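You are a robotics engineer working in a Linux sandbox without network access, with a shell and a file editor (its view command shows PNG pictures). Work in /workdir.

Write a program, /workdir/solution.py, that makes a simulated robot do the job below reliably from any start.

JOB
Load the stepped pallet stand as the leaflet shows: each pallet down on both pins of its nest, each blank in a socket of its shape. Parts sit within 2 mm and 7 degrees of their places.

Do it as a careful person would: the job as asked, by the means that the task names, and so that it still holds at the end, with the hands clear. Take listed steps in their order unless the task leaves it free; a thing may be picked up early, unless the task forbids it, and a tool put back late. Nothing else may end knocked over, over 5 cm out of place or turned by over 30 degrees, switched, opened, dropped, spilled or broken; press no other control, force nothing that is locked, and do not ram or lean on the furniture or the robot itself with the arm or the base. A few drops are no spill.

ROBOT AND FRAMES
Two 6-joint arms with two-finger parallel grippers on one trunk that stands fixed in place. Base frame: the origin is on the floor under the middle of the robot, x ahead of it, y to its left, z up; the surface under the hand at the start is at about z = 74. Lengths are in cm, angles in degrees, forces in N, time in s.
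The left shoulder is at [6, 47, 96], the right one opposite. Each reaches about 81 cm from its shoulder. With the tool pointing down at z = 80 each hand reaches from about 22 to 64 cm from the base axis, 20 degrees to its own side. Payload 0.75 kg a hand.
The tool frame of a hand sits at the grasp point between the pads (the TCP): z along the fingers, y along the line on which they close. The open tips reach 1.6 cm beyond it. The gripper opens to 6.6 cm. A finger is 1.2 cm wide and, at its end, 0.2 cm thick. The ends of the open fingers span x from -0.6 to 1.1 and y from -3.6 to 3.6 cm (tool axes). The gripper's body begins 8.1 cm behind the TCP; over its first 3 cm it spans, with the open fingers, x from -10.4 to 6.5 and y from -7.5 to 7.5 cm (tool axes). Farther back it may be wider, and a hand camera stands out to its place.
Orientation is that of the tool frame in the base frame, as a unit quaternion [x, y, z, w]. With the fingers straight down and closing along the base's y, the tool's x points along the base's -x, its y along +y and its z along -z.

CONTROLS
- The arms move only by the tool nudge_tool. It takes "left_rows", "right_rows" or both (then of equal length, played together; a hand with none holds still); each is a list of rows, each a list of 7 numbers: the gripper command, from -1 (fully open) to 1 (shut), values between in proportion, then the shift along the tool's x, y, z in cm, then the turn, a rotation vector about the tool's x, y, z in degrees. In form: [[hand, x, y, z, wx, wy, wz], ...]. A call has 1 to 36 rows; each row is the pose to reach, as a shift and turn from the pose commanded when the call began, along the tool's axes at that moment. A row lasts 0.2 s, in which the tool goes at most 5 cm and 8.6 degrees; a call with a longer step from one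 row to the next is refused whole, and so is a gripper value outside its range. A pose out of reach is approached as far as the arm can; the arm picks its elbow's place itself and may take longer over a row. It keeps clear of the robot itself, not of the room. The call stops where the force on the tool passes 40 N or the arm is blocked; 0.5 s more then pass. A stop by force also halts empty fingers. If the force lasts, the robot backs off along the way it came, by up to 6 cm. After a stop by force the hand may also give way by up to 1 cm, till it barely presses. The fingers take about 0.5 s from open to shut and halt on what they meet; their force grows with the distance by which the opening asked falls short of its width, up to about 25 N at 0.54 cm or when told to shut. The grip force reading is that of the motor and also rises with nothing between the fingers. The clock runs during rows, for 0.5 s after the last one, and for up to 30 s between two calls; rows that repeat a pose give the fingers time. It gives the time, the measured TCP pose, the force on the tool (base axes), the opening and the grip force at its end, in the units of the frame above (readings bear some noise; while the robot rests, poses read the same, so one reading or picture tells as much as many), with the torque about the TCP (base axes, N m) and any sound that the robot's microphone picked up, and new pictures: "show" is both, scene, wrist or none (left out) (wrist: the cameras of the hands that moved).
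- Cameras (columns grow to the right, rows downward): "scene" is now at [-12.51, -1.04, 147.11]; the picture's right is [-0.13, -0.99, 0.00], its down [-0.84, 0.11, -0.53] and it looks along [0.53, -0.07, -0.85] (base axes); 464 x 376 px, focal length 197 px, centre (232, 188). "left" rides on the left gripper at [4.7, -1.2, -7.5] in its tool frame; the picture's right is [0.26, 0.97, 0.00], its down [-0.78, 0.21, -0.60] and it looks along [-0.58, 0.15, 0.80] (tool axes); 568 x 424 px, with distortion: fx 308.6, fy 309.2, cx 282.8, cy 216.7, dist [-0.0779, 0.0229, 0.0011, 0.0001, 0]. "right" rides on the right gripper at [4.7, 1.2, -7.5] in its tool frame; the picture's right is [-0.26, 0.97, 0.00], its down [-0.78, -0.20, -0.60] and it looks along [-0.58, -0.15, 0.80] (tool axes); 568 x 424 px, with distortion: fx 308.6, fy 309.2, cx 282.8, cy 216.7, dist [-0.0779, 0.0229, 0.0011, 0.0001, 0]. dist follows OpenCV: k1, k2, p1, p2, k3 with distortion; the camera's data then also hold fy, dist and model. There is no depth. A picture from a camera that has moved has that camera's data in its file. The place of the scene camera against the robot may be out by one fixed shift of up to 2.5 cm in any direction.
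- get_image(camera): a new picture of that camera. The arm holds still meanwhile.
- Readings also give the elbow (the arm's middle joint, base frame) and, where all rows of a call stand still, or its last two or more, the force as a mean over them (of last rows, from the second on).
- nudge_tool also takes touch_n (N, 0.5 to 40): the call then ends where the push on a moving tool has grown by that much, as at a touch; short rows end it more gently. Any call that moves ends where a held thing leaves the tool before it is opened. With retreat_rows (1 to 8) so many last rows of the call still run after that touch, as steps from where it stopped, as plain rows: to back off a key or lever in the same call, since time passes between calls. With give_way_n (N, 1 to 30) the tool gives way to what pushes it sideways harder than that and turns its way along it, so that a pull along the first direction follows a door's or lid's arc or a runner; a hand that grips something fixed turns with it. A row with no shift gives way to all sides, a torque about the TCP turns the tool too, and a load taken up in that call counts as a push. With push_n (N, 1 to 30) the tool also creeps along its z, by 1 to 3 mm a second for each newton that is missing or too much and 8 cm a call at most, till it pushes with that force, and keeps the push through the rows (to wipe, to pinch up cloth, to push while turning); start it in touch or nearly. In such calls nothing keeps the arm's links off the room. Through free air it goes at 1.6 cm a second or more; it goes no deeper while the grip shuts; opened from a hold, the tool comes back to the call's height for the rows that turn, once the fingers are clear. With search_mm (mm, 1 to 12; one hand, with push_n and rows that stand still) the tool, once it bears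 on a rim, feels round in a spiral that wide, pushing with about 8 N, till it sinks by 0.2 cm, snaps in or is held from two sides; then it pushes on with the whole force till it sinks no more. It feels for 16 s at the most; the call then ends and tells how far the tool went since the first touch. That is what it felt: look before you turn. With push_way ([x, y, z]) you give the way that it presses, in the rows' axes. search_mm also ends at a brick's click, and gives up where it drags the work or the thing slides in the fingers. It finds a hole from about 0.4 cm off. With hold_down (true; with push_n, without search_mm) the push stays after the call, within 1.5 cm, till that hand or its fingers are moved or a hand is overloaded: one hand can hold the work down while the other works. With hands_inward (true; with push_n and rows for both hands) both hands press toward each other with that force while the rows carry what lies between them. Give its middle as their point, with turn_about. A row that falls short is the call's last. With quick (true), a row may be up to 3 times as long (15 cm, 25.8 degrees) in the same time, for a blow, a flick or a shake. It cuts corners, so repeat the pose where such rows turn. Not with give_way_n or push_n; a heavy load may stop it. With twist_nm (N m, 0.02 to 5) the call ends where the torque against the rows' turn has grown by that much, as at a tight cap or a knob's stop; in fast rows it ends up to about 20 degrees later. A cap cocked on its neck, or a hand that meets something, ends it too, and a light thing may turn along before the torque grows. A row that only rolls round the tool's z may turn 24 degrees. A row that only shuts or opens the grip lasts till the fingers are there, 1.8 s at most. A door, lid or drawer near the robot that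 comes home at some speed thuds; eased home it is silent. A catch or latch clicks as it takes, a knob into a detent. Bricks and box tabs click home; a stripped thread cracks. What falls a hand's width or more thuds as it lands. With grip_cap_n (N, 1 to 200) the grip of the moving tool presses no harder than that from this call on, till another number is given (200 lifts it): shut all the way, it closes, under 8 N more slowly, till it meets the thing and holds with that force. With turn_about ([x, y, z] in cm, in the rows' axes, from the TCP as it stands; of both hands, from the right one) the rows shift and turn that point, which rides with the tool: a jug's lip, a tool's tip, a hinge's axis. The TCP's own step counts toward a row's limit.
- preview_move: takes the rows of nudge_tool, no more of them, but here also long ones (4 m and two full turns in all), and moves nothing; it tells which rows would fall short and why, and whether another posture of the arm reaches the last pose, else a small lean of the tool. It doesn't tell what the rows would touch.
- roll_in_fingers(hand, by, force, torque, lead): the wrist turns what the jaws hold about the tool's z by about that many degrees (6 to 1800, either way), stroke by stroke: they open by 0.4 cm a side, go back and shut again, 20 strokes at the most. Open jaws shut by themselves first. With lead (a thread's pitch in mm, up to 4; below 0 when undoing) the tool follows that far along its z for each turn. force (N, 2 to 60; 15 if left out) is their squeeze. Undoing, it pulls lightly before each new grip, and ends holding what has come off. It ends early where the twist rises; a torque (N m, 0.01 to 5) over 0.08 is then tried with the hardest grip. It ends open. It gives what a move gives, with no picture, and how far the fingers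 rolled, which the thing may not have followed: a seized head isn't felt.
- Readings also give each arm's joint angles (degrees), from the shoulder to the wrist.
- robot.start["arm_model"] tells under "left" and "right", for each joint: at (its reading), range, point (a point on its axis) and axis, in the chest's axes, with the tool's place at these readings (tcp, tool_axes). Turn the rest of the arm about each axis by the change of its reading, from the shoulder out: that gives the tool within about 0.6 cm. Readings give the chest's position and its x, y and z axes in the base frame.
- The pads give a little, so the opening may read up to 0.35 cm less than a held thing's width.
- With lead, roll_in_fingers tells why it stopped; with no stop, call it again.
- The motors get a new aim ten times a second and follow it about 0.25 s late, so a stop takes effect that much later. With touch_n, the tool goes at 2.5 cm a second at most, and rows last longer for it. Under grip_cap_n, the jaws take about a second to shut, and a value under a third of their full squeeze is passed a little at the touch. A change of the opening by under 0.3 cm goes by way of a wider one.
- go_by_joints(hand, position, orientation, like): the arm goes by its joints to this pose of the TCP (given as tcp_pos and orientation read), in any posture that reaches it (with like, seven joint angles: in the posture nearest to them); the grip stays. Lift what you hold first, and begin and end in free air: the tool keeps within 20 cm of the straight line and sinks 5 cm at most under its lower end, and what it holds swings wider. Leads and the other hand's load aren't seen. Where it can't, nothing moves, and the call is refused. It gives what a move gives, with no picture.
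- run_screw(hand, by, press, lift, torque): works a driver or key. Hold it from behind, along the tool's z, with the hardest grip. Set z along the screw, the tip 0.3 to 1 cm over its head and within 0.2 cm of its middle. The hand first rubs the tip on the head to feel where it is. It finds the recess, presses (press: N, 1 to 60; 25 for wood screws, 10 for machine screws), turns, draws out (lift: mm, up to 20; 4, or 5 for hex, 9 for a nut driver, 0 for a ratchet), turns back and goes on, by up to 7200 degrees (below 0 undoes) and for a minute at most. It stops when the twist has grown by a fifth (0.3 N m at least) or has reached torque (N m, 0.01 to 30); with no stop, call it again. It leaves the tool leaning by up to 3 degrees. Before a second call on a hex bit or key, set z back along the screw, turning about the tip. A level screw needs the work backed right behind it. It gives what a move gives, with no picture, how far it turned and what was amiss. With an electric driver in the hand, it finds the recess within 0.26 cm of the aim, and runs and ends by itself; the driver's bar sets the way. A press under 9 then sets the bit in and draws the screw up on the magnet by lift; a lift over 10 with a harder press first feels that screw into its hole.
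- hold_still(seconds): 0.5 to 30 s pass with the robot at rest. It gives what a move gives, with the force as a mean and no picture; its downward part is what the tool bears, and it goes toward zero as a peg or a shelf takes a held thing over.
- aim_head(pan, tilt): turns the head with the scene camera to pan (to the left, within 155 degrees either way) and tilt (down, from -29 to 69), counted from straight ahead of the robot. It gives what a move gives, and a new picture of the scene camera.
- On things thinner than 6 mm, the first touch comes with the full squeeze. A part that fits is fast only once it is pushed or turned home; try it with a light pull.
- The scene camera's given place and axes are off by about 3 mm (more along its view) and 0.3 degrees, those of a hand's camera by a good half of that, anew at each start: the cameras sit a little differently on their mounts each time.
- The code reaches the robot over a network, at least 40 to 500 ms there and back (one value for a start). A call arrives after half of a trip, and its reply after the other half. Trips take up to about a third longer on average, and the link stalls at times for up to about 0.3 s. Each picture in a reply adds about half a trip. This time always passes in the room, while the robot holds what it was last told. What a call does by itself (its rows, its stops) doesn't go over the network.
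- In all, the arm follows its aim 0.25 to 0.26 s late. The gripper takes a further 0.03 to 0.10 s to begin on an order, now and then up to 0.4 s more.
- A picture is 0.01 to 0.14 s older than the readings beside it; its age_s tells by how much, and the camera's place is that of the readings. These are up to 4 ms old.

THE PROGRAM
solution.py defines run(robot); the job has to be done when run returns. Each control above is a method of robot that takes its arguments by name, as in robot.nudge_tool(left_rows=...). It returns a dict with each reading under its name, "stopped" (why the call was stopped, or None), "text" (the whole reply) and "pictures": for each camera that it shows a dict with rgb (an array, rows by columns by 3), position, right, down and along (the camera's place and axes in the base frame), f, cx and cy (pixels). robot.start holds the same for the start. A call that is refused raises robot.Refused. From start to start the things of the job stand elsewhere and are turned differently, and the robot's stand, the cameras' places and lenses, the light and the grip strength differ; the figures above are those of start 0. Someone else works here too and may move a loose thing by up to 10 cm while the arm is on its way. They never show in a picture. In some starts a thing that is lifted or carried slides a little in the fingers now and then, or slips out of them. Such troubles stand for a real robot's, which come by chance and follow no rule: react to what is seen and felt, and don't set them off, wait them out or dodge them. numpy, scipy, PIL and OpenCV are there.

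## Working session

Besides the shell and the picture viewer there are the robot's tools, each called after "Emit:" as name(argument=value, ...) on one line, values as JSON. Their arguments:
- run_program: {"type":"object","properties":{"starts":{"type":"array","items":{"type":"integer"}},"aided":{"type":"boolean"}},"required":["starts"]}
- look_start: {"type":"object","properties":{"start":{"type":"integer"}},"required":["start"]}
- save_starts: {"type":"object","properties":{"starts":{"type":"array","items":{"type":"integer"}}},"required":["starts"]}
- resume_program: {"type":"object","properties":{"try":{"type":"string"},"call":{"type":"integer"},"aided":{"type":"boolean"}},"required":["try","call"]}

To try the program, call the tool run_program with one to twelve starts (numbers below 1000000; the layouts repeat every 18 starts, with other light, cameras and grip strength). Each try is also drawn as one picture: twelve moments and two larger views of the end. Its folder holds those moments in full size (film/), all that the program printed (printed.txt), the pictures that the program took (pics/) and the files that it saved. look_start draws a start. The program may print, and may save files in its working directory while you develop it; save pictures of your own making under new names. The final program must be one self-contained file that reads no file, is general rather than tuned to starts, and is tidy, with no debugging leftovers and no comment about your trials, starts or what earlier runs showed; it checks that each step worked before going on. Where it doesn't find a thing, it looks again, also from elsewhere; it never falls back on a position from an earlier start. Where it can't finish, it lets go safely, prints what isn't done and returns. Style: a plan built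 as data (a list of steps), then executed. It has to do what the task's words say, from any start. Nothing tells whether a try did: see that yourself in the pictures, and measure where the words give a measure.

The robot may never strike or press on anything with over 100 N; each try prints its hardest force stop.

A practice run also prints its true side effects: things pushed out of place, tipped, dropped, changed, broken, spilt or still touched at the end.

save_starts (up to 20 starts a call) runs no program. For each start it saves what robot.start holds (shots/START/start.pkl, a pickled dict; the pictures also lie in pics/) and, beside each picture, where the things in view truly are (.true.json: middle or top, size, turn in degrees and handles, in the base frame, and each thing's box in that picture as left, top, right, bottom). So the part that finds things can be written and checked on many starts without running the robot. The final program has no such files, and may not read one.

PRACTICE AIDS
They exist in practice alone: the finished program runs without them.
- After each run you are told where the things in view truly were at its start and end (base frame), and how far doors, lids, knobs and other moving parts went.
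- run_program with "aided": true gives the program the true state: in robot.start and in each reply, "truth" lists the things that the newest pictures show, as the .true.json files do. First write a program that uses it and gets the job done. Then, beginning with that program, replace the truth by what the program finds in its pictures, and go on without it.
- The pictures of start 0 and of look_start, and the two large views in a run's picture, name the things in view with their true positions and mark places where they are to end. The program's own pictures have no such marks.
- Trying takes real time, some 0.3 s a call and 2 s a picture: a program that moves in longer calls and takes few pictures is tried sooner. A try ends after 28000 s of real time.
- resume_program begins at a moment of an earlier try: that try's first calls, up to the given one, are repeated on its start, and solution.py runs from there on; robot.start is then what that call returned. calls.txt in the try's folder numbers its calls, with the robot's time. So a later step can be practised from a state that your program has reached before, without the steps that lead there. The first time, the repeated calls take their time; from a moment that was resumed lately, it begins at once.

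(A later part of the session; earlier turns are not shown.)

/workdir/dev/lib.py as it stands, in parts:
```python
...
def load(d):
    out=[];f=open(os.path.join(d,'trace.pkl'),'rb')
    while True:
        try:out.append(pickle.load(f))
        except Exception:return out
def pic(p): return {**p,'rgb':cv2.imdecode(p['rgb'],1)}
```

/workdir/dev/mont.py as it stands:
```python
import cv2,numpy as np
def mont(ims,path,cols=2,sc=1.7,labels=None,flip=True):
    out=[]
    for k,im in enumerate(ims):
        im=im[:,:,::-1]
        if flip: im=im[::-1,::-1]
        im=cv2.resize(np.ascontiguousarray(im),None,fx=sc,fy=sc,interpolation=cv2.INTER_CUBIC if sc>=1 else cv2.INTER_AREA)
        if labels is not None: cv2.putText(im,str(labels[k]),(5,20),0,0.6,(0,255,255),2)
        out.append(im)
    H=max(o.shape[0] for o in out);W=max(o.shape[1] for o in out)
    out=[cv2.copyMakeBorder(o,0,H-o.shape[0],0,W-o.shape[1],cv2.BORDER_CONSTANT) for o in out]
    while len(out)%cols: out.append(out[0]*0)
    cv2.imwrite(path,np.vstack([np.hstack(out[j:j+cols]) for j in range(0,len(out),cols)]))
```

```bash
cd /workdir && cat src/40_arm.py src/45_room.py
```

```text
# ------------------------------------------------------------------ the arms

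FINGERS_DOWN = pose(turn=(0, 180, 0))


class Linkage:
    """The joints of one arm, counted the same way round on both sides."""

    def __init__(self, model, chest):
        points, at = np.array(model["point"]) + chest, model["at"]
        upper = points[3] - points[1]
        self.shoulder = points[1]
        self.upper, self.fore = norm(upper), norm(points[5] - points[3])
        self.hand = norm(np.array(model["tcp"]) + chest - points[5])
        ahead = np.cross(model["axis"][1], Z)
        self.crank = np.degrees(np.arctan2(upper @ ahead, upper[2])) - at[1]
        self.low, self.high = np.delete(np.array(model["range"]), 2, axis=0).T

    def links(self, q):
        """The frames of the six joints and of the tool."""
        turns = np.radians(np.asarray(q) + [0, self.crank, -self.crank, 0, 0, 0])
        steps = np.tile(np.eye(4), (7, *turns.shape[:-1], 1, 1))
        for k, (i, j) in enumerate(((0, 1), (2, 0), (2, 0), (0, 1), (2, 0), (0, 1))):
            steps[k, ..., i, i] = steps[k, ..., j, j] = np.cos(turns[..., k])
            steps[k, ..., j, i], steps[k, ..., i, j] = np.sin(turns[..., k]), -np.sin(turns[..., k])
        for k, shift in ((0, self.shoulder), (2, self.upper * Z), (4, self.fore * Z), (6, self.hand * Z)):
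            steps[k, ..., :3, 3] = shift
        return list(itertools.accumulate(steps, np.matmul))

    def tool(self, q):
        return self.links(q)[-1]

    def angles(self, tools):
        """Joint angles for tool poses, with the elbow up and the wrist bent down."""
        out = tools[..., :3, 3] - self.hand * tools[..., :3, 2] - self.shoulder
        span = norm(out)
        swing = np.arctan2(out[..., 1], out[..., 0])
        cosine = (span ** 2 - self.upper ** 2 - self.fore ** 2) / (2 * self.upper * self.fore)
        elbow = np.arccos(np.clip(cosine, -1, 1))
        lean = (np.arctan2(norm(out[..., :2]), out[..., 2])
                - np.arctan2(self.fore * np.sin(elbow), self.upper + self.fore * np.cos(elbow)))
        side = np.stack([-np.sin(swing), np.cos(swing), 0 * swing], axis=-1)
        along = np.cross(side, Z) * np.sin(lean + elbow)[..., None] + Z * np.cos(lean + elbow)[..., None]
        wrist = np.stack([np.cross(side, along), side, along], axis=-2) @ tools[..., :3, :3]
        q = np.stack([swing, lean, elbow, np.arctan2(wrist[..., 1, 2], wrist[..., 0, 2]),
                      np.arccos(np.clip(wrist[..., 2, 2], -1, 1)),
                      np.arctan2(wrist[..., 2, 1], -wrist[..., 2, 0])], axis=-1)
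        return np.degrees(q) + [0, -self.crank, self.crank, 0, 0, 0]

    def leeway(self, tools):
        """Degrees left to the nearest joint stop, straight elbow or straight wrist."""
        q = self.angles(tools)
        low = np.maximum(self.low, [-120, -90, self.crank + 10, -100, 12, -180])
        high = np.minimum(self.high, [120, 180, 165, 100, 180, 180])
        return np.minimum(q - low, high - q).min(axis=-1)

    def forearm(self, tools):
        """Points under the forearm."""
        frames = self.links(self.angles(tools))
        elbow, wrist = frames[2][..., None, :3, 3], frames[4][..., None, :3, 3]
        return wrist + np.linspace(0.1, 0.7, 7)[:, None] * (elbow - wrist) - 3.5 * Z


class Eye:
    """A hand's camera: where it sits on the tool, and what the fingers hide from it."""

    def __init__(self, view, tool, opening):
        self.lens = view
        self.listed = inverse(tool) @ view.read
        fit = view.fit(finger_outlines(opening), inverse(self.listed), [0.3] * 3 + [0.01] * 3, (24, 12, 6, 3))
        self.mount = inverse(fit.pose) if fit.share > 0.5 else self.listed
        self.share = fit.share  # DEV
        columns, rows = (np.arange(1.5, size, 4) for size in view.size)
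        self.grid = (len(rows), len(columns))
        self.sights = carry(self.mount, 30 * view.rays(np.stack(np.meshgrid(columns, rows), axis=-1)))
        self.masks = {}

    def free(self, opening):
        """Which pixels the fingers leave free."""
        opening = round(opening * 20) / 20
        if opening not in self.masks:
            hidden = fingers_shape(opening).hides(self.sights, self.mount[:3, 3], 0.03)
            hidden = cv2.resize(hidden.reshape(self.grid).astype(np.float32), tuple(self.lens.size))
            self.masks[opening] = cv2.GaussianBlur(hidden, (0, 0), 2) < 0.15
        return self.masks[opening]

    def sees(self, points, opening, border=8):
        """Which points, given in the tool's frame, come into the picture."""
        seen = carry(inverse(self.mount), points)
        self.lens.free = self.free(opening)
        return (seen[..., 2] > 3) & self.lens.shows(self.lens.pixels(seen), border)


def twists(axes, centres, point):
    """How a point moves and turns for a degree about each of some axes; one column each."""
    return np.vstack([np.radians(np.cross(axes, point - centres)).T, np.transpose(axes)])


class Calibration:
    """The stand's place and the errors of both arms' readings, from sights of the stand."""

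    ARM = {"left": slice(4, 16), "right": slice(16, 28)}
    DOUBT = np.r_[50, 50, 2, 50, np.tile(np.r_[[3.0] * 6, [0.04] * 3, [0.2] * 3], 2)]
    NOISE = np.diag(np.square([0.04] * 3 + [0.08] * 3))

    def __init__(self, bench):
        self.prior = np.r_[40, 0, bench, np.zeros(25)]
        self.values = self.prior.copy()
        self.sights = {side: [] for side in self.ARM}

    @property
    def stand(self):
        return pose(self.values[:3], self.values[3] * Z)

    def offsets(self, arm):
        return self.values[self.ARM[arm.side]][:6]

    def mount(self, arm):
        shift, turn = self.values[self.ARM[arm.side]][6:].reshape(2, 3)
        return pose(TIP + shift, turn) @ pose(-TIP) @ arm.eye.mount

    def add(self, arm, fit):
        sights = self.sights[arm.side]
        sights.append((arm, arm.joints, fit))
        if len(sights) > 14:
            postures = np.array([joints for _, joints, _ in sights])
            apart = norm(postures[:, None] - postures) + np.tril(np.full((len(sights),) * 2, np.inf))
            del sights[apart.min(axis=1).argmin()]
        for tolerance in (1e4, 1e3, 100, 20, 20) if len(sights) < 5 else (20, 20):
            self._refine(tolerance)

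    def _refine(self, tolerance):
        knowledge = np.diag(self.DOUBT ** -2)
        pull = knowledge @ (self.prior - self.values)
        stand = self.stand
        for arm, joints, fit in itertools.chain(*self.sights.values()):
            *frames, tool = arm.linkage.links(joints + self.offsets(arm))
            tip = tool @ pose(TIP)
            seen = stand @ inverse(fit.pose) @ inverse(self.mount(arm)) @ pose(TIP)
            miss = np.r_[gap(tip, seen)]
            axes = [frame[:3, k] for frame, k in zip(frames, (2, 1, 1, 2, 1, 2))]
            by_stand = np.c_[np.eye(6, 3), twists(np.eye(3), stand[:3, 3], seen[:3, 3])]
            slope = np.zeros((6, len(self.values)))
            slope[:, :4] = -by_stand[:, [0, 1, 2, 5]]
            slope[:, self.ARM[arm.side]] = np.c_[twists(axes, np.array(frames)[:, :3, 3], tip[:3, 3]),
                                                 np.kron(np.eye(2), tool[:3, :3])]
            trust = np.linalg.inv(by_stand @ fit.spread @ by_stand.T * 4 + self.NOISE)
            trust /= 1 + miss @ trust @ miss / tolerance
            knowledge = knowledge + slope.T @ trust @ slope
            pull = pull + slope.T @ trust @ miss
        self.values = self.values + np.linalg.solve(knowledge, pull)


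class Trouble(Exception):
    """A step did not go as meant."""


class Arm:
    """Moves one hand.  The poses that it takes and gives are true ones, not readings."""

    WIDEST = 6.6

    def __init__(self, robot, side, calibration):
        self.robot, self.side, self.calibration = robot, side, calibration
        self.linkage = Linkage(robot.start["arm_model"][side], np.array(robot.start["chest position"]))
        self.reply = robot.start
        self.aim = self.reading()
        self.joints = self.linkage.angles(self.aim)
        self.eye = Eye(View(robot.start["pictures"][side]), self.aim, self.opening)
        self.grip = -1.0
        # How far friction makes the command lead a joint that has moved down or up.
        self.leads = np.array([[-0.22, -0.8, -0.35, -0.25, -0.4, -0.1], [0.15, 0.3, 0.45, 0.15, 0.15, 0.2]])

    def reading(self):
        turn = Rotation.from_quat(self.reply[f"{self.side}_orientation"]).as_rotvec(degrees=True)
        return pose(self.reply[f"{self.side}_tcp_pos"], turn)

    @property
    def opening(self):
        return self.reply[f"{self.side}_gripper_width"]

    @property
    def tool(self):
        return self.linkage.tool(self.joints + self.calibration.offsets(self))

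    @property
    def camera(self):
        return self.tool @ self.calibration.mount(self)

    def view(self, picture=None):
        view = View(picture or self.robot.get_image(camera=self.side)["pictures"][self.side])
        view.free = self.eye.free(self.opening)
        self.joints = self.linkage.angles(view.read @ inverse(self.eye.listed))
        return view

    def play(self, aims):
        """Sends the commanded poses, one row each; tells whether they all ran."""
        for first in range(0, len(aims), 36):
            steps = inverse(self.aim) @ aims[first:first + 36]
            rows = [[self.grip, *step[:3, 3].tolist(), *turn_of(step).tolist()] for step in steps]
            self.reply = self.robot.nudge_tool(**{f"{self.side}_rows": rows})
            self.aim = self.aim @ steps[-1]
            self.aim = pose(self.aim[:3, 3], turn_of(self.aim))
            self.joints = self.linkage.angles(self.reading())
            if self.reply["stopped"] or "out of reach" in self.reply["text"]:
                print("HALT", [x for x in self.reply["text"].split("\n") if "reach" in x or "stop" in x])  # DEV
                self.aim = self.reading()
                return False
        return True

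    def follow(self, path, pace, settle):
        """Eases along a path of true joint angles, leading each joint by its friction."""
        path = path - self.calibration.offsets(self)
        tools = self.linkage.tool(path)
        turned = Rotation.from_matrix(tools[1:, :3, :3] @ tools[:-1, :3, :3].transpose(0, 2, 1))
        strides = np.max([norm(np.diff(tools[:, :3, 3], axis=0)) / 4.2, np.degrees(turned.magnitude()) / 7.6,
                          abs(np.diff(path, axis=0)).max(axis=1) / 9], axis=0)
        progress = np.r_[0, np.cumsum(strides + 1e-6)] / pace
        for count in itertools.count(1):
            ticks = np.arange(count) + 0.5
            speeds = np.minimum(1, np.minimum(ticks / 1.5, (count - ticks) / 2.5))
            if speeds.sum() >= progress[-1]:
                break
        marks = np.cumsum(speeds) / speeds.sum()
        rows = np.array([np.interp(marks * progress[-1], progress, column) for column in path.T]).T
        latest = np.maximum(0, len(path) - 1 - np.argmax(np.r_[abs(path - path[-1])[::-1] > 0.5, [[True] * 6]], axis=0))
        way = path[-1] - path[latest, range(6)]
        before = np.clip(self.linkage.angles(self.aim) - self.joints, -2, 2)
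        lead = np.where(way > 0.04, self.leads[1], np.where(way < -0.04, self.leads[0], before))
        blend = marks[:, None] if pace > 0.5 else np.ones((count, 1))
        aims = self.linkage.tool(rows + before + (lead - before) * blend)
        ran = self.play(aims[list(range(count)) + [-1] * settle])
        trace("move", side=self.side, goal=path[-1], way=way, lead=lead, joints=self.joints, count=count, pace=pace)  # DEV
        return ran

    def slide(self, goal, pace=0.5, settle=1):
        """Moves the tool in a straight line."""
        return self.follow(self.linkage.angles(straight(self.tool, goal)), pace, settle)

    def set_opening(self, opening):
        """The opening that the fingers take with the next rows."""
        self.grip = float(np.clip(1 - 2 * opening / self.WIDEST, -1, 1))

    def jaws(self, opening):
        self.set_opening(opening)
        self.play(np.array([self.aim] * 2))


def straight(start, end):
    shift, turn = gap(start, end)
    count = 2 + int(norm(shift) / 0.7 + norm(turn) / 3)
    return np.array([moved(start, shift * part, turn * part) for part in np.linspace(0, 1, count)])
# ------------------------------------------------------------------ keeping clear

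def skin(corners, spacing):
    """Points all over the convex hull of some corners."""
    points = []
    for a, b, c in np.asarray(corners)[ConvexHull(corners).simplices]:
        count = int(max(norm(a - b), norm(b - c), norm(c - a)) / spacing * 2) + 1
        points += [a + (i * (b - a) + j * (c - a)) / count for i in range(count + 1) for j in range(count + 1 - i)]
    points = np.array(points)
    chosen = list(corners)
    nearest = norm(points[:, None] - np.asarray(corners)).min(axis=1)
    while nearest.max() > 0.7 * spacing:
        chosen.append(points[nearest.argmax()])
        nearest = np.minimum(nearest, norm(points - chosen[-1]))
    return np.array(chosen)


def box(*spans):
    return np.array(list(itertools.product(*spans)), float)


BLADE_SKIN = skin(BLADE, 0.9)
FINGER_SKIN = np.vstack([BLADE_SKIN[BLADE_SKIN[:, 2] > -2.5], skin(BLADE, 1.6), skin(KNUCKLE, 2)])
BODY_SKIN = np.vstack([skin(box(*spans), spacing) for *spans, spacing in (
    ((-3.2, 3.2), (-7.5, 7.5), (-10.5, -8.1), 2), ((3, 6.5), (-2.8, 2.8), (-10.3, -7.0), 1.8),
    ((-11, -3), (-2.5, 2.5), (-13.5, -9), 2), ((-3.3, 3.3), (-3.3, 3.3), (-23, -10.5), 2.8))])
PLATFORM = box((-20, 18.3), (-63, 63), (60, 84))


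class Relief:
    """The height of everything on the bench, also widened by a few margins."""

    CELL, CORNER, CELLS = 0.25, np.array([-10.0, -125.0]), (480, 920)
    MARGINS = (0.0, 0.25, 0.75, 1.5, 2.5)

    def __init__(self, bench, solids):
        heights = np.full(self.CELLS, bench, np.float32)
        for corners in sorted(solids, key=lambda corners: corners[:, 2].max()):
            outline = np.rint(16 * (corners[:, :2] - self.CORNER)[:, ::-1] / self.CELL).astype(np.int32)
            cv2.fillConvexPoly(heights, cv2.convexHull(outline), float(corners[:, 2].max()), shift=4)
        self.bench = bench
        self.heights = [cv2.dilate(heights, disc(margin / self.CELL)) for margin in self.MARGINS]

    def under(self, points, level=0):
        cells = ((points[..., :2] - self.CORNER) / self.CELL + 0.5).astype(np.int32)
        return self.heights[level][cells[..., 0].clip(0, self.CELLS[0] - 1), cells[..., 1].clip(0, self.CELLS[1] - 1)]

    def above(self, frames, points, level):
        """How far the lowest of some points, carried by each frame, is above what lies under it."""
        placed = points @ frames[:, :3, :3].transpose(0, 2, 1) + frames[:, None, :3, 3]
        return (placed[..., 2] - self.under(placed, level)).min(axis=1, initial=np.inf)

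    def room(self, arm, tools, opening):
        """For each pose of the hand: 0 if it would touch something, up to 3 if it is well clear."""
        fingers = np.vstack([on_finger(FINGER_SKIN, side, opening) for side in (-1, 1)])
        forearm = arm.linkage.forearm(tools)
        grade = np.zeros(len(tools), int)
        left = np.flatnonzero((forearm[..., 2] > self.under(forearm, 4)).all(axis=1))
        for level, (finger_gap, body_gap) in enumerate(((0.1, 0.4), (0.1, 1.2), (1.2, 2.0)), 1):
            left = left[self.above(tools[left], BODY_SKIN, level + 1) > body_gap]
            left = left[self.above(tools[left], fingers, level) > finger_gap]
            grade[left] = level
        return grade

    def in_sight(self, eyes, points):
        """Whether nothing stands between the eyes and the points."""
        way = unit(eyes - points)
        clear = np.ones(way.shape[:-1], bool)
        for distance in (1, 2, 3, 4, 5.5, 7, 9, 11, 13, 16):
            probes = points + np.minimum(distance, norm(eyes - points))[..., None] * way
            clear &= probes[..., 2] > self.under(probes)
        return clear


def raised(linkage, tool, rise):
    """A pose higher up, drawn in toward the shoulder as far as the arm's reach needs."""
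    inward = unit((linkage.shoulder - tool[:3, 3]) * (1, 1, 0))
    for draw in np.r_[np.arange(0, rise + 0.1, 0.5), -np.arange(0.5, rise, 0.5)]:
        higher = moved(tool, rise * Z + draw * inward)
        if linkage.leeway(higher) > min(2, linkage.leeway(tool) - 0.1):
            return higher
    return tool


def route(arm, goal, relief, load=np.zeros((0, 3))):
    """Joint angles along the lowest clear way to a pose: up, across and down."""
    start, linkage = arm.tool, arm.linkage
    rises = (0, 2, 4, 7, 10, 14, 19, 25)
    for up, down in sorted(itertools.product(rises, rises), key=lambda pair: sum(pair) + max(pair)):
        leave, arrive = (linkage.angles(straight(end, raised(linkage, end, rise)))
                         for end, rise in ((start, up), (goal, down)))
        count = 3 + int((abs(arrive[-1] - leave[-1]) * (1, 1, 0.6, 0.4, 0.4, 0.2)).max() / 1.3)
        across = np.linspace(leave[-1], arrive[-1], count)
        tools = linkage.tool(across)
        ends = np.minimum(norm(tools[:, :3, 3] - start[:3, 3]), norm(tools[:, :3, 3] - goal[:3, 3])) < 1
        if ((relief.above(tools, load, 3) > np.where(ends, -9, 1.3)).all()
                and (relief.room(arm, tools, arm.opening) >= np.where(ends, 2, 3)).all()):
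            return np.vstack([leave, across, arrive[::-1]])
    raise Trouble("no clear way for the arm")


def viewpoints(arm, targets, distances):
    """Poses within reach from which the camera sees a target between the fingertips."""
    eye = arm.eye.mount[:3, 3]
    tools = []
    for target in targets:
        across = np.cross(unit((target - arm.linkage.shoulder) * (1, 1, 0)), Z)
        leans = np.array([pose(target, lean * across) for lean in (-15, 0, 15, 30, 45)])
        spins = np.array([pose(turn=yaw * Z) @ FINGERS_DOWN @ pose(-eye - distance * unit(TIP - eye))
                          for yaw in range(0, 360, 30) for distance in distances])
        tools.append((leans[:, None] @ spins).reshape(-1, 4, 4))
    tools = np.concatenate(tools)
    return tools[(arm.linkage.leeway(tools) > 6) & (tools[:, 0, 3] > 16)]


def effort(arm, tools):
    """About how many seconds the way to each pose takes."""
    return abs(arm.linkage.angles(tools) - arm.joints).max(axis=-1) / 38
```

```bash
cd /workdir && cat dev/lib.py dev/tracer.py dev/exp4.py
```

```text
import glob,pickle,sys,os,json
sys.path.insert(0,'/workdir/dev')
from mont import mont
for _f in sorted(glob.glob('/workdir/src/*.py')):
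    exec(compile(open(_f).read(),_f,'exec'))
np.set_printoptions(precision=2,suppress=True,linewidth=170)
def overlay(view,items,sc=3,box=None):
    im=cv2.resize(view.rgb,None,fx=sc,fy=sc,interpolation=cv2.INTER_CUBIC)
    for k,(shape,fr) in enumerate(items):
        _,px,n=view.outline(shape,fr,[o for j,o in enumerate(items) if j!=k])
        for p in px: cv2.circle(im,tuple(np.rint(((p+.5)*sc-.5)*16).astype(int)),14,[(255,255,0),(255,0,255),(0,255,255)][k%3],-1,cv2.LINE_AA,4)
    if box is not None:
        x0,y0,x1,y1=[max(0,int(v*sc)) for v in box];im=im[y0:y1,x0:x1]
    return im
def parfit(build,par,obs,iters=4,fixed=()):
    """obs: list of [view,frame]"""
    names=[k for k in par if k not in fixed]
    for it in range(iters):
        sh=build(**par);pert=[build(**{**par,k:par[k]+1e-4}) for k in names]
        n=len(names);H=np.zeros((n+6*len(obs),)*2);b=np.zeros(len(H))
        for i,o in enumerate(obs):
            v=o[0];f=v.fit(sh,o[1],[2]*3+[10]*3,(4,2) if it==0 else (2,));o[1]=fr=f.pose
            P,px,nr=v.outline(sh,fr);keep=v.kept;off,w=v.crossings(px,nr,3);eye=inverse(fr)[:3,3]
            bl=1.5 if it<iters-3 else 0.7
            be=w*np.exp(-.5*(off/bl)**2);be*=w/(be.sum(1,keepdims=True)+.15)
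            J=np.zeros((len(P),len(H)))
            for j,s in enumerate(pert):
                Q=s.edges(eye)[0]
                if len(Q)==len(sh.edges(eye)[0]): J[:,j]=((v.pixels(carry(fr,Q[keep]))-px)*nr).sum(1)*1e4
            for j in range(6):
                d=np.eye(6)[j]*1e-4;J[:,n+6*i+j]=((v.pixels(carry(fr@pose(d[:3],d[3:]),P))-px)*nr).sum(1)*1e4
            H+=J.T@(J*be.sum(1)[:,None]);b+=J.T@(be*off).sum(1)
        H+=np.eye(len(H))*np.r_[np.full(n,30),np.full(len(H)-n,.01)]
        x=np.linalg.solve(H,b)
        for j,k in enumerate(names): par[k]=float(par[k]+x[j])
        for i,o in enumerate(obs): o[1]=o[1]@pose(x[n+6*i:n+6*i+3],x[n+6*i+3:n+6*i+6])
    sd=np.sqrt(np.diag(np.linalg.inv(H)))*.5
    print(' '.join('%s=%.3f(%.3f)'%(k,par[k],sd[j]) for j,k in enumerate(names)))
    return par
exec(open('/workdir/dev/tracer.py').read())
def load(d):
    out=[];f=open(os.path.join(d,'trace.pkl'),'rb')
    while True:
        try:out.append(pickle.load(f))
        except Exception:return out
def pic(p): return {**p,'rgb':cv2.imdecode(p['rgb'],1)}
import pickle as _pk, time as _tm, os as _os
_TR=[None]
def trace(kind,**k):
    if _TR[0]: _pk.dump((kind,k),_TR[0]);_TR[0].flush()
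class _Rec:
    def __init__(s,r):
        s.r=r;s.start=r.start;s.Refused=r.Refused;s.n=0;s.t=0;s.truth={}
        if 'arm_model' not in s.start: s.start['arm_model']=_pk.load(open('/workdir/shots/0/start.pkl','rb'))['arm_model']
        _TR[0]=open('trace.pkl','wb');s.note('start',{},r.start)
    def note(s,name,k,o):
        o=dict(o);s.t=o.get('time',s.t)
        if o.get('pictures'): o['pictures']={c:{**p,'rgb':cv2.imencode('.webp',p['rgb'],[cv2.IMWRITE_WEBP_QUALITY,101])[1] if 0 else cv2.imencode('.jpg',p['rgb'],[cv2.IMWRITE_JPEG_QUALITY,97,cv2.IMWRITE_JPEG_SAMPLING_FACTOR,cv2.IMWRITE_JPEG_SAMPLING_FACTOR_444])[1]} for c,p in o['pictures'].items()}
        trace('call',n=s.n,name=name,args=k,reply=o,wall=_tm.time(),cpu=_tm.process_time())
    def __getattr__(s,name):
        def f(**k):
            o=getattr(s.r,name)(**k);s.n+=1;s.note(name,k,o);return o
        return f
def run(robot):
    cv2.setNumThreads(1)
    robot=_Rec(robot);cal=Calibration(74.);arms={s:Arm(robot,s,cal) for s in('right','left')};R,Lf=arms['right'],arms['left']
    board=[None]
    def relief():
        S=cal.stand;sol=[PLATFORM]
        if any(cal.sights.values()):
            sol+=[carry(S,c) for c in STAND.corners]
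            if board[0] is None: sol.append(carry(S,box((29,50),(-30,30),(0,27))))
        else: sol.append(box((15,100),(-100,60),(0,90)))
        if board[0] is not None: sol+=[carry(board[0],box((0,BOARD_WIDTH),(v,v+1),(0,.01))) for v in range(31)]
        return Relief(S[2,3],sol)
    def look(arm,tag,p=None):
        v=arm.view(p);f=None
        if len(cal.sights[arm.side])>=2:
            f=v.fit(STAND,inverse(arm.camera)@cal.stand,[1]*3+[2]*3)
            if f.share<.6 or f.count<900:f=None
        else: f=find_stand(v,arm.camera,cal.stand[2,3])
        if f: 
            print(robot.n,arm.side,tag,round(f.share,2),f.count,np.r_[gap(arm.camera,cal.stand@inverse(f.pose))].round(2),file=out);cal.add(arm,f)
        trace('look',n=robot.n,side=arm.side,tag=tag,joints=arm.joints,camera=arm.camera,fit=f and tuple(f),mount=arm.eye.mount,opening=arm.opening)
        return v
    out=open('out.txt','w')
    def travel(arm,T): arm.follow(route(arm,T,relief()),1,2)
    def park(arm): travel(arm,pose(arm.linkage.shoulder*(1,1.15,1)+(24,0,4))@FINGERS_DOWN)
    for a in arms.values(): look(a,'start',robot.start['pictures'][a.side])
    park(Lf)
    for y in(-25,-5,-45):
        if not cal.sights['right']: travel(R,pose((32,y,105))@FINGERS_DOWN);look(R,'find')
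    cells=np.array([(x,y,75.5) for x in np.arange(20,80,3) for y in np.arange(-110,60,3)])
    cells=cells[np.hypot(cells[:,0]-6,abs(cells[:,1])-47)<76]
    loc=carry(inverse(cal.stand),cells);wt=np.exp(-(loc[:,0]/28)**4-(loc[:,1]/58)**6)
    for arm in(R,Lf):
        mid=carry(cal.stand,(0,0,6));n=0
        while len(cal.sights[arm.side])<3 and n<5:
            n+=1;T=viewpoints(arm,[mid],(25,35,45));T=T[T[:,2,3]>92];T=T[relief().room(arm,T,6.6)==3]
            q=arm.linkage.angles(T);old=np.array([j for _,j,_ in cal.sights[arm.side]]+[arm.joints])
            nov=np.minimum(norm((q[:,None]-old)*(1,1,1,1,1,.4)).min(1),50)
            travel(arm,T[(nov/15-effort(arm,T)).argmax()]);look(arm,'cal')
        if arm is R:
            tg=carry(cal.stand,(34,-12,4));T=viewpoints(arm,[tg],(24,28,33));T=T[relief().room(arm,T,6.6)==3]
            eye=(T@arm.eye.mount)[:,:3,3]
            travel(arm,T[(10*unit(eye-tg)@carry(pose(turn=cal.values[3]*Z),(-.75,0,.66))-.3*effort(arm,T)-.1*norm(eye-tg)+2*T[:,1,1]).argmax()]);v=look(arm,'leaflet')
            r=read_leaflet(v,arm.camera,cal.stand[2,3])
            if r: board[0]=r[0];print(carry(inverse(cal.stand)@r[0],[[0,0,0],[42.5,0,0],[0,30,0]]).ravel().round(1),''.join(c[0] for c in r[1].values()),file=out)
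        rel=relief();wt=wt*(rel.under(cells,2)<75.5)
        tg=cells[(np.rint((cells[:,:2]-cells[0,:2])/3)%4==1).all(1)&(wt>.1)]
        T=viewpoints(arm,tg,(36,));T=T[(T[:,2,3]>92)&(T[:,1,3]*np.sign(arm.linkage.shoulder[1])>-15)];T=T[rel.room(arm,T,6.6)==3]
        eye=(T@arm.eye.mount)[:,None,:3,3]
        vis=arm.eye.sees((cells-T[:,None,:3,3])@T[:,:3,:3],5.0,22)&(norm(eye-cells)<50)&(unit(eye-cells)[...,2]>.55)
        i,j=np.nonzero(vis);vis[i,j]=rel.in_sight(eye[i,0],cells[j])
        mine=np.where((cells[:,1]>5)==(arm is Lf),1,.3 if arm is R else 1)
        for k in range(8):
            gain=vis@(wt*mine);b=(gain/(4+effort(arm,T))).argmax()
            if gain[b]<12:break
            travel(arm,T[b]);look(arm,'survey');wt=wt*~vis[b];print('gain',gain[b].round(),wt.sum().round(),file=out)
        if arm is R:park(R)
    trace('end',values=cal.values,board=board[0]);out.close()
```

```bash
cd /workdir && cat dev/mont.py; cat runs/006_start3/out.txt; ls runs/006_start3 runs/006_start3/*/ | head -80; cat > dev/t.py <<'E'
from lib import *
T=load('runs/006_start3')
calls={k['n']:k for t,k in T if t=='call'}
ims=[];lab=[]
for t,k in T:
    if t=='look':
        ims.append(pic(calls[k['n']]['reply']['pictures'][k['side']])['rgb']);lab.append(f"{k['n']} {k['side']} {k['tag']}")
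mont(ims,'pics/m.png',4,0.8,lab)
E
python3 dev/t.py
```

```text
import cv2,numpy as np
def mont(ims,path,cols=2,sc=1.7,labels=None,flip=True):
    out=[]
    for k,im in enumerate(ims):
        im=im[:,:,::-1]
        if flip: im=im[::-1,::-1]
        im=cv2.resize(np.ascontiguousarray(im),None,fx=sc,fy=sc,interpolation=cv2.INTER_CUBIC if sc>=1 else cv2.INTER_AREA)
        if labels is not None: cv2.putText(im,str(labels[k]),(5,20),0,0.6,(0,255,255),2)
        out.append(im)
    H=max(o.shape[0] for o in out);W=max(o.shape[1] for o in out)
    out=[cv2.copyMakeBorder(o,0,H-o.shape[0],0,W-o.shape[1],cv2.BORDER_CONSTANT) for o in out]
    while len(out)%cols: out.append(out[0]*0)
    cv2.imwrite(path,np.vstack([np.hstack(out[j:j+cols]) for j in range(0,len(out),cols)]))
0 right start 0.79 2331 [ 2.79 30.14 -0.58 -6.32 -4.19  3.69]
3 right cal 0.8 2519 [-0.33  0.36 -0.1   0.01 -0.36  0.11]
5 right cal 0.79 1919 [-0.1  -0.12  0.01 -0.18 -0.16 -0.06]
gain 122.0 285.0
11 right survey 0.73 922 [ 0.    0.1   0.18 -0.58 -0.43 -0.26]
gain 108.0 171.0
gain 37.0 133.0
gain 28.0 69.0
gain 21.0 47.0
gain 14.0 34.0
runs/006_start3:
calls.txt
film
film.png
out.txt
pics
printed.txt
solution.py
trace.pkl

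runs/006_start3/film/:
00_0s.png
01_7s.png
02_13s.png
03_13s.png
04_22s.png
05_32s.png
06_39s.png
07_47s.png
08_54s.png
09_54s.png
10_60s.png
11_64s.png

runs/006_start3/pics/:
000_left.json
000_left.png
000_right.json
000_right.png
000_scene.json
000_scene.png
004_right.json
004_right.png
006_right.json
006_right.png
009_right.json
009_right.png
011_right.json
011_right.png
014_right.json
014_right.png
016_right.json
016_right.png
019_right.json
019_right.png
022_right.json
022_right.png
024_right.json
024_right.png
028_left.json
028_left.png
031_left.json
031_left.png
033_left.json
033_left.png
036_left.json
036_left.png
038_left.json
038_left.png
```

View /workdir/pics/m.png

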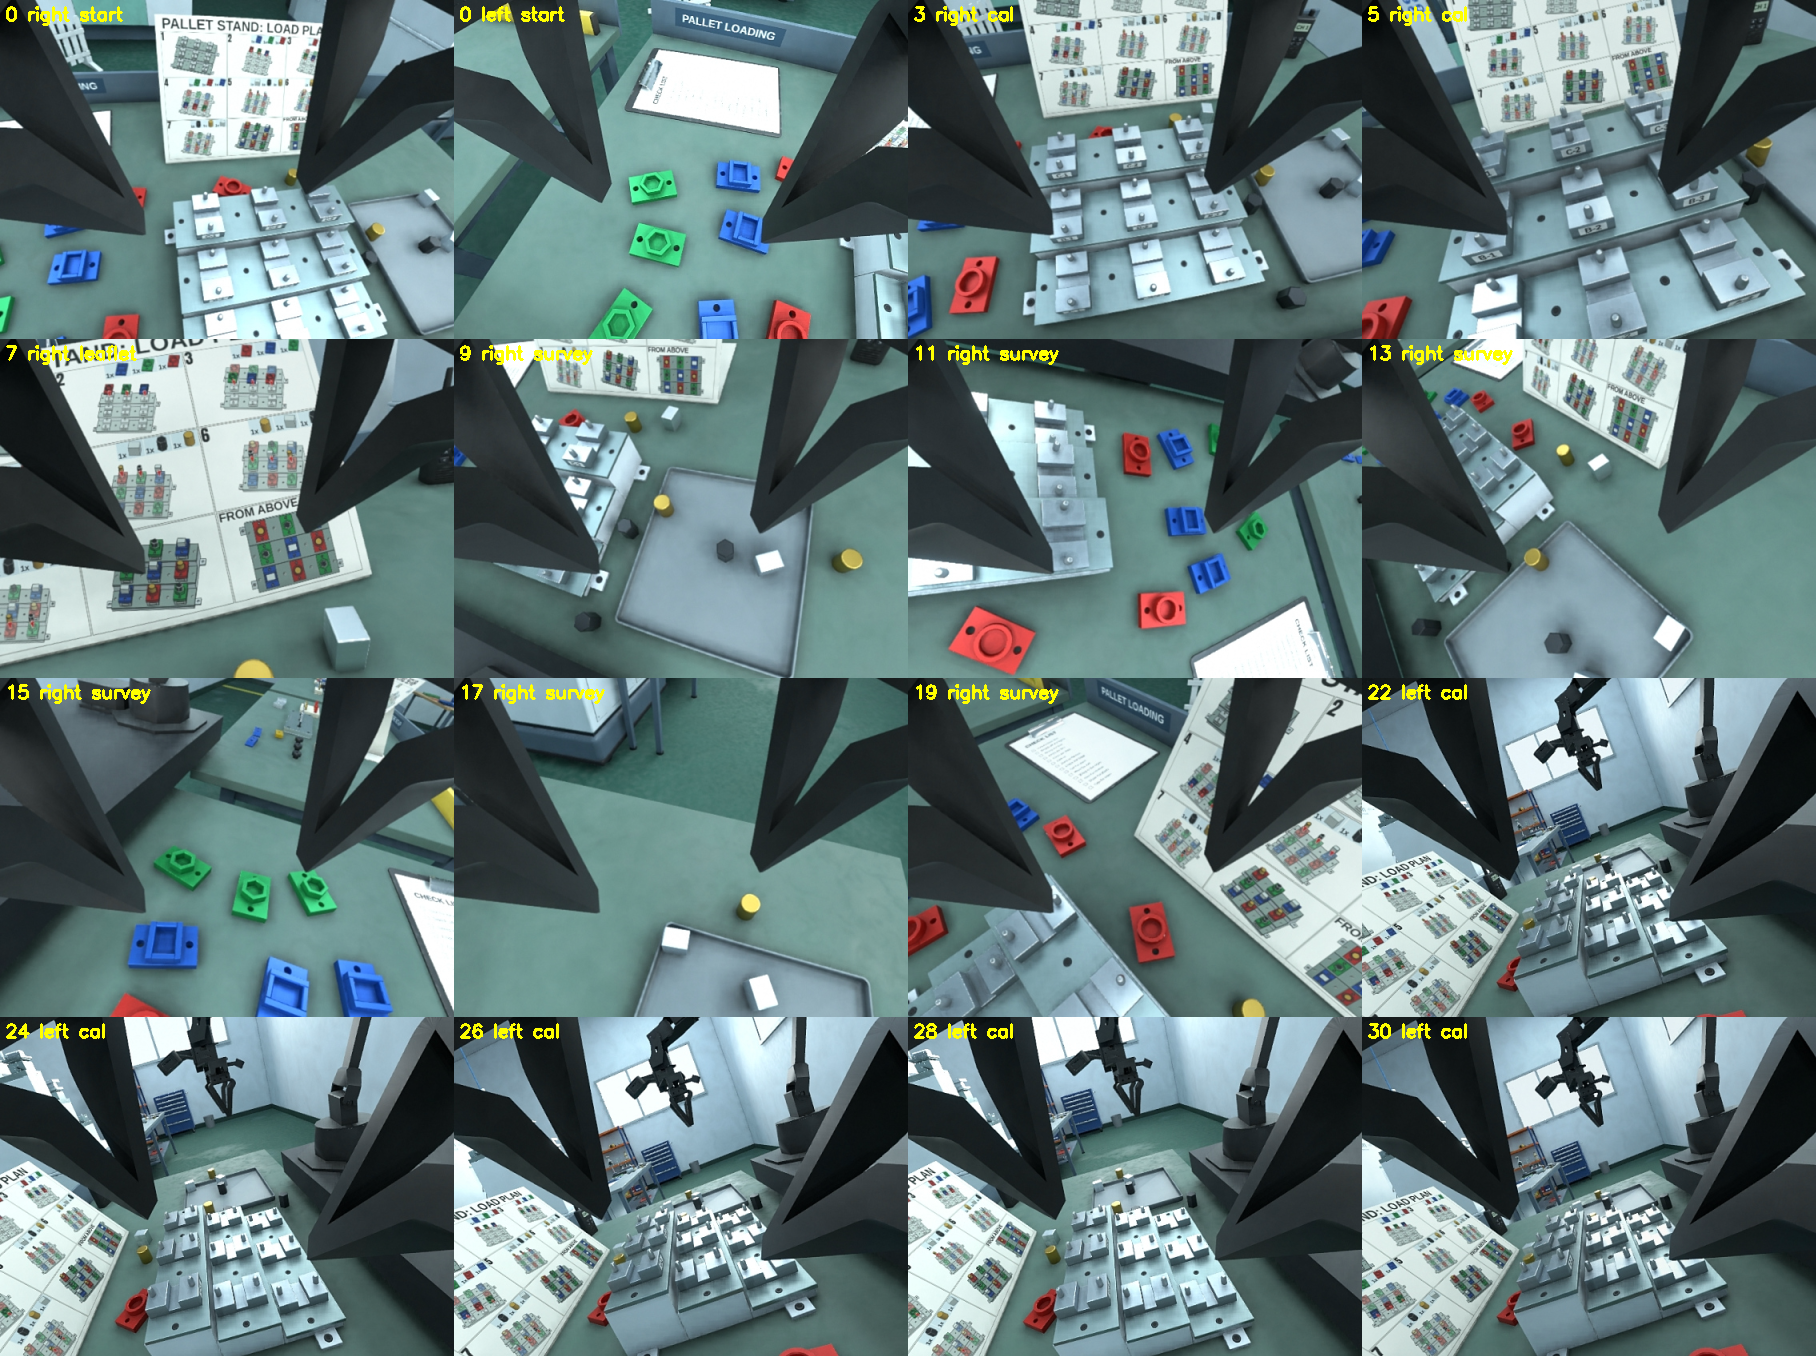

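```bash
cd /workdir && cat > dev/t.py <<'E'
from lib import *
import time
ims=[];lab=[]
for s in range(18):
    st=pickle.load(open(f'shots/{s}/start.pkl','rb'))
    ims.append(st['pictures']['scene']['rgb']);lab.append(s)
mont(ims,'pics/m.png',5,0.85,lab,flip=False)
print(json.load(open('shots/3/pics/000_scene.true.json')) if os.path.exists('shots/3/pics/000_scene.true.json') else os.listdir('shots/3/pics'))
print(st['arm_model']['right']['range'])
E
python3 dev/t.py | cut -c1-1500
```

```text
{'time_s': 0.0, 'things': [{'name': 'blue pallet', 'centre': [29.5, 2.5, 75.2], 'size': [4.6, 7.2, 2.4], 'yaw': -70.0, 'tilt': 0, 'foot_top_z': [74.0, 76.4], 'box': [184, 209, 204, 230]}, {'name': 'small aluminium block', 'centre': [36.1, -69.0, 76.1], 'size': [3.0, 2.2, 3.4], 'yaw': 119.0, 'tilt': 0, 'foot_top_z': [74.4, 77.8], 'box': [343, 160, 353, 171]}, {'name': 'red pallet', 'centre': [31.4, -5.9, 75.2], 'size': [4.6, 7.2, 2.4], 'yaw': -95.0, 'tilt': 0, 'foot_top_z': [74.0, 76.4], 'box': [207, 201, 221, 220]}, {'name': 'round brass blank', 'centre': [56.7, -41.0, 75.7], 'size': [2.5, 2.5, 3.4], 'yaw': 129.0, 'tilt': 0, 'foot_top_z': [74.0, 77.4], 'box': [269, 144, 275, 151]}, {'name': 'green pallet', 'centre': [26.6, 14.3, 75.2], 'size': [4.6, 7.2, 2.4], 'yaw': -105.0, 'tilt': 0, 'foot_top_z': [74.0, 76.4], 'box': [155, 225, 171, 245]}, {'name': 'hexagon steel blank', 'centre': [36.4, -63.3, 76.1], 'size': [2.2, 2.5, 3.4], 'yaw': 44.0, 'tilt': 0, 'foot_top_z': [74.4, 77.8], 'box': [332, 164, 341, 172]}, {'name': 'green pallet', 'centre': [37.4, 13.4, 75.2], 'size': [4.6, 7.2, 2.4], 'yaw': -175.0, 'tilt': 0, 'foot_top_z': [74.0, 76.4], 'box': [153, 201, 173, 217]}, {'name': 'hexagon steel blank', 'centre': [36.3, -48.3, 75.7], 'size': [2.2, 2.5, 3.4], 'yaw': -119.0, 'tilt':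 0, 'foot_top_z': [74.0, 77.4], 'box': [303, 171, 309, 180]}, {'name': 'blue pallet', 'centre': [43.3, 1.6, 75.2], 'size': [4.6, 7.2, 2.4], 'yaw': 178.0, 'tilt': 0, 'foot_top_z': [74.0, 76.4], 'box': [
[[-175.0, 175.0], [-104.0, 70.0], [0.0, 0.0], [2.0, 178.0], [-175.0, 175.0], [-105.0, 126.0], [-175.0, 175.0]]
```

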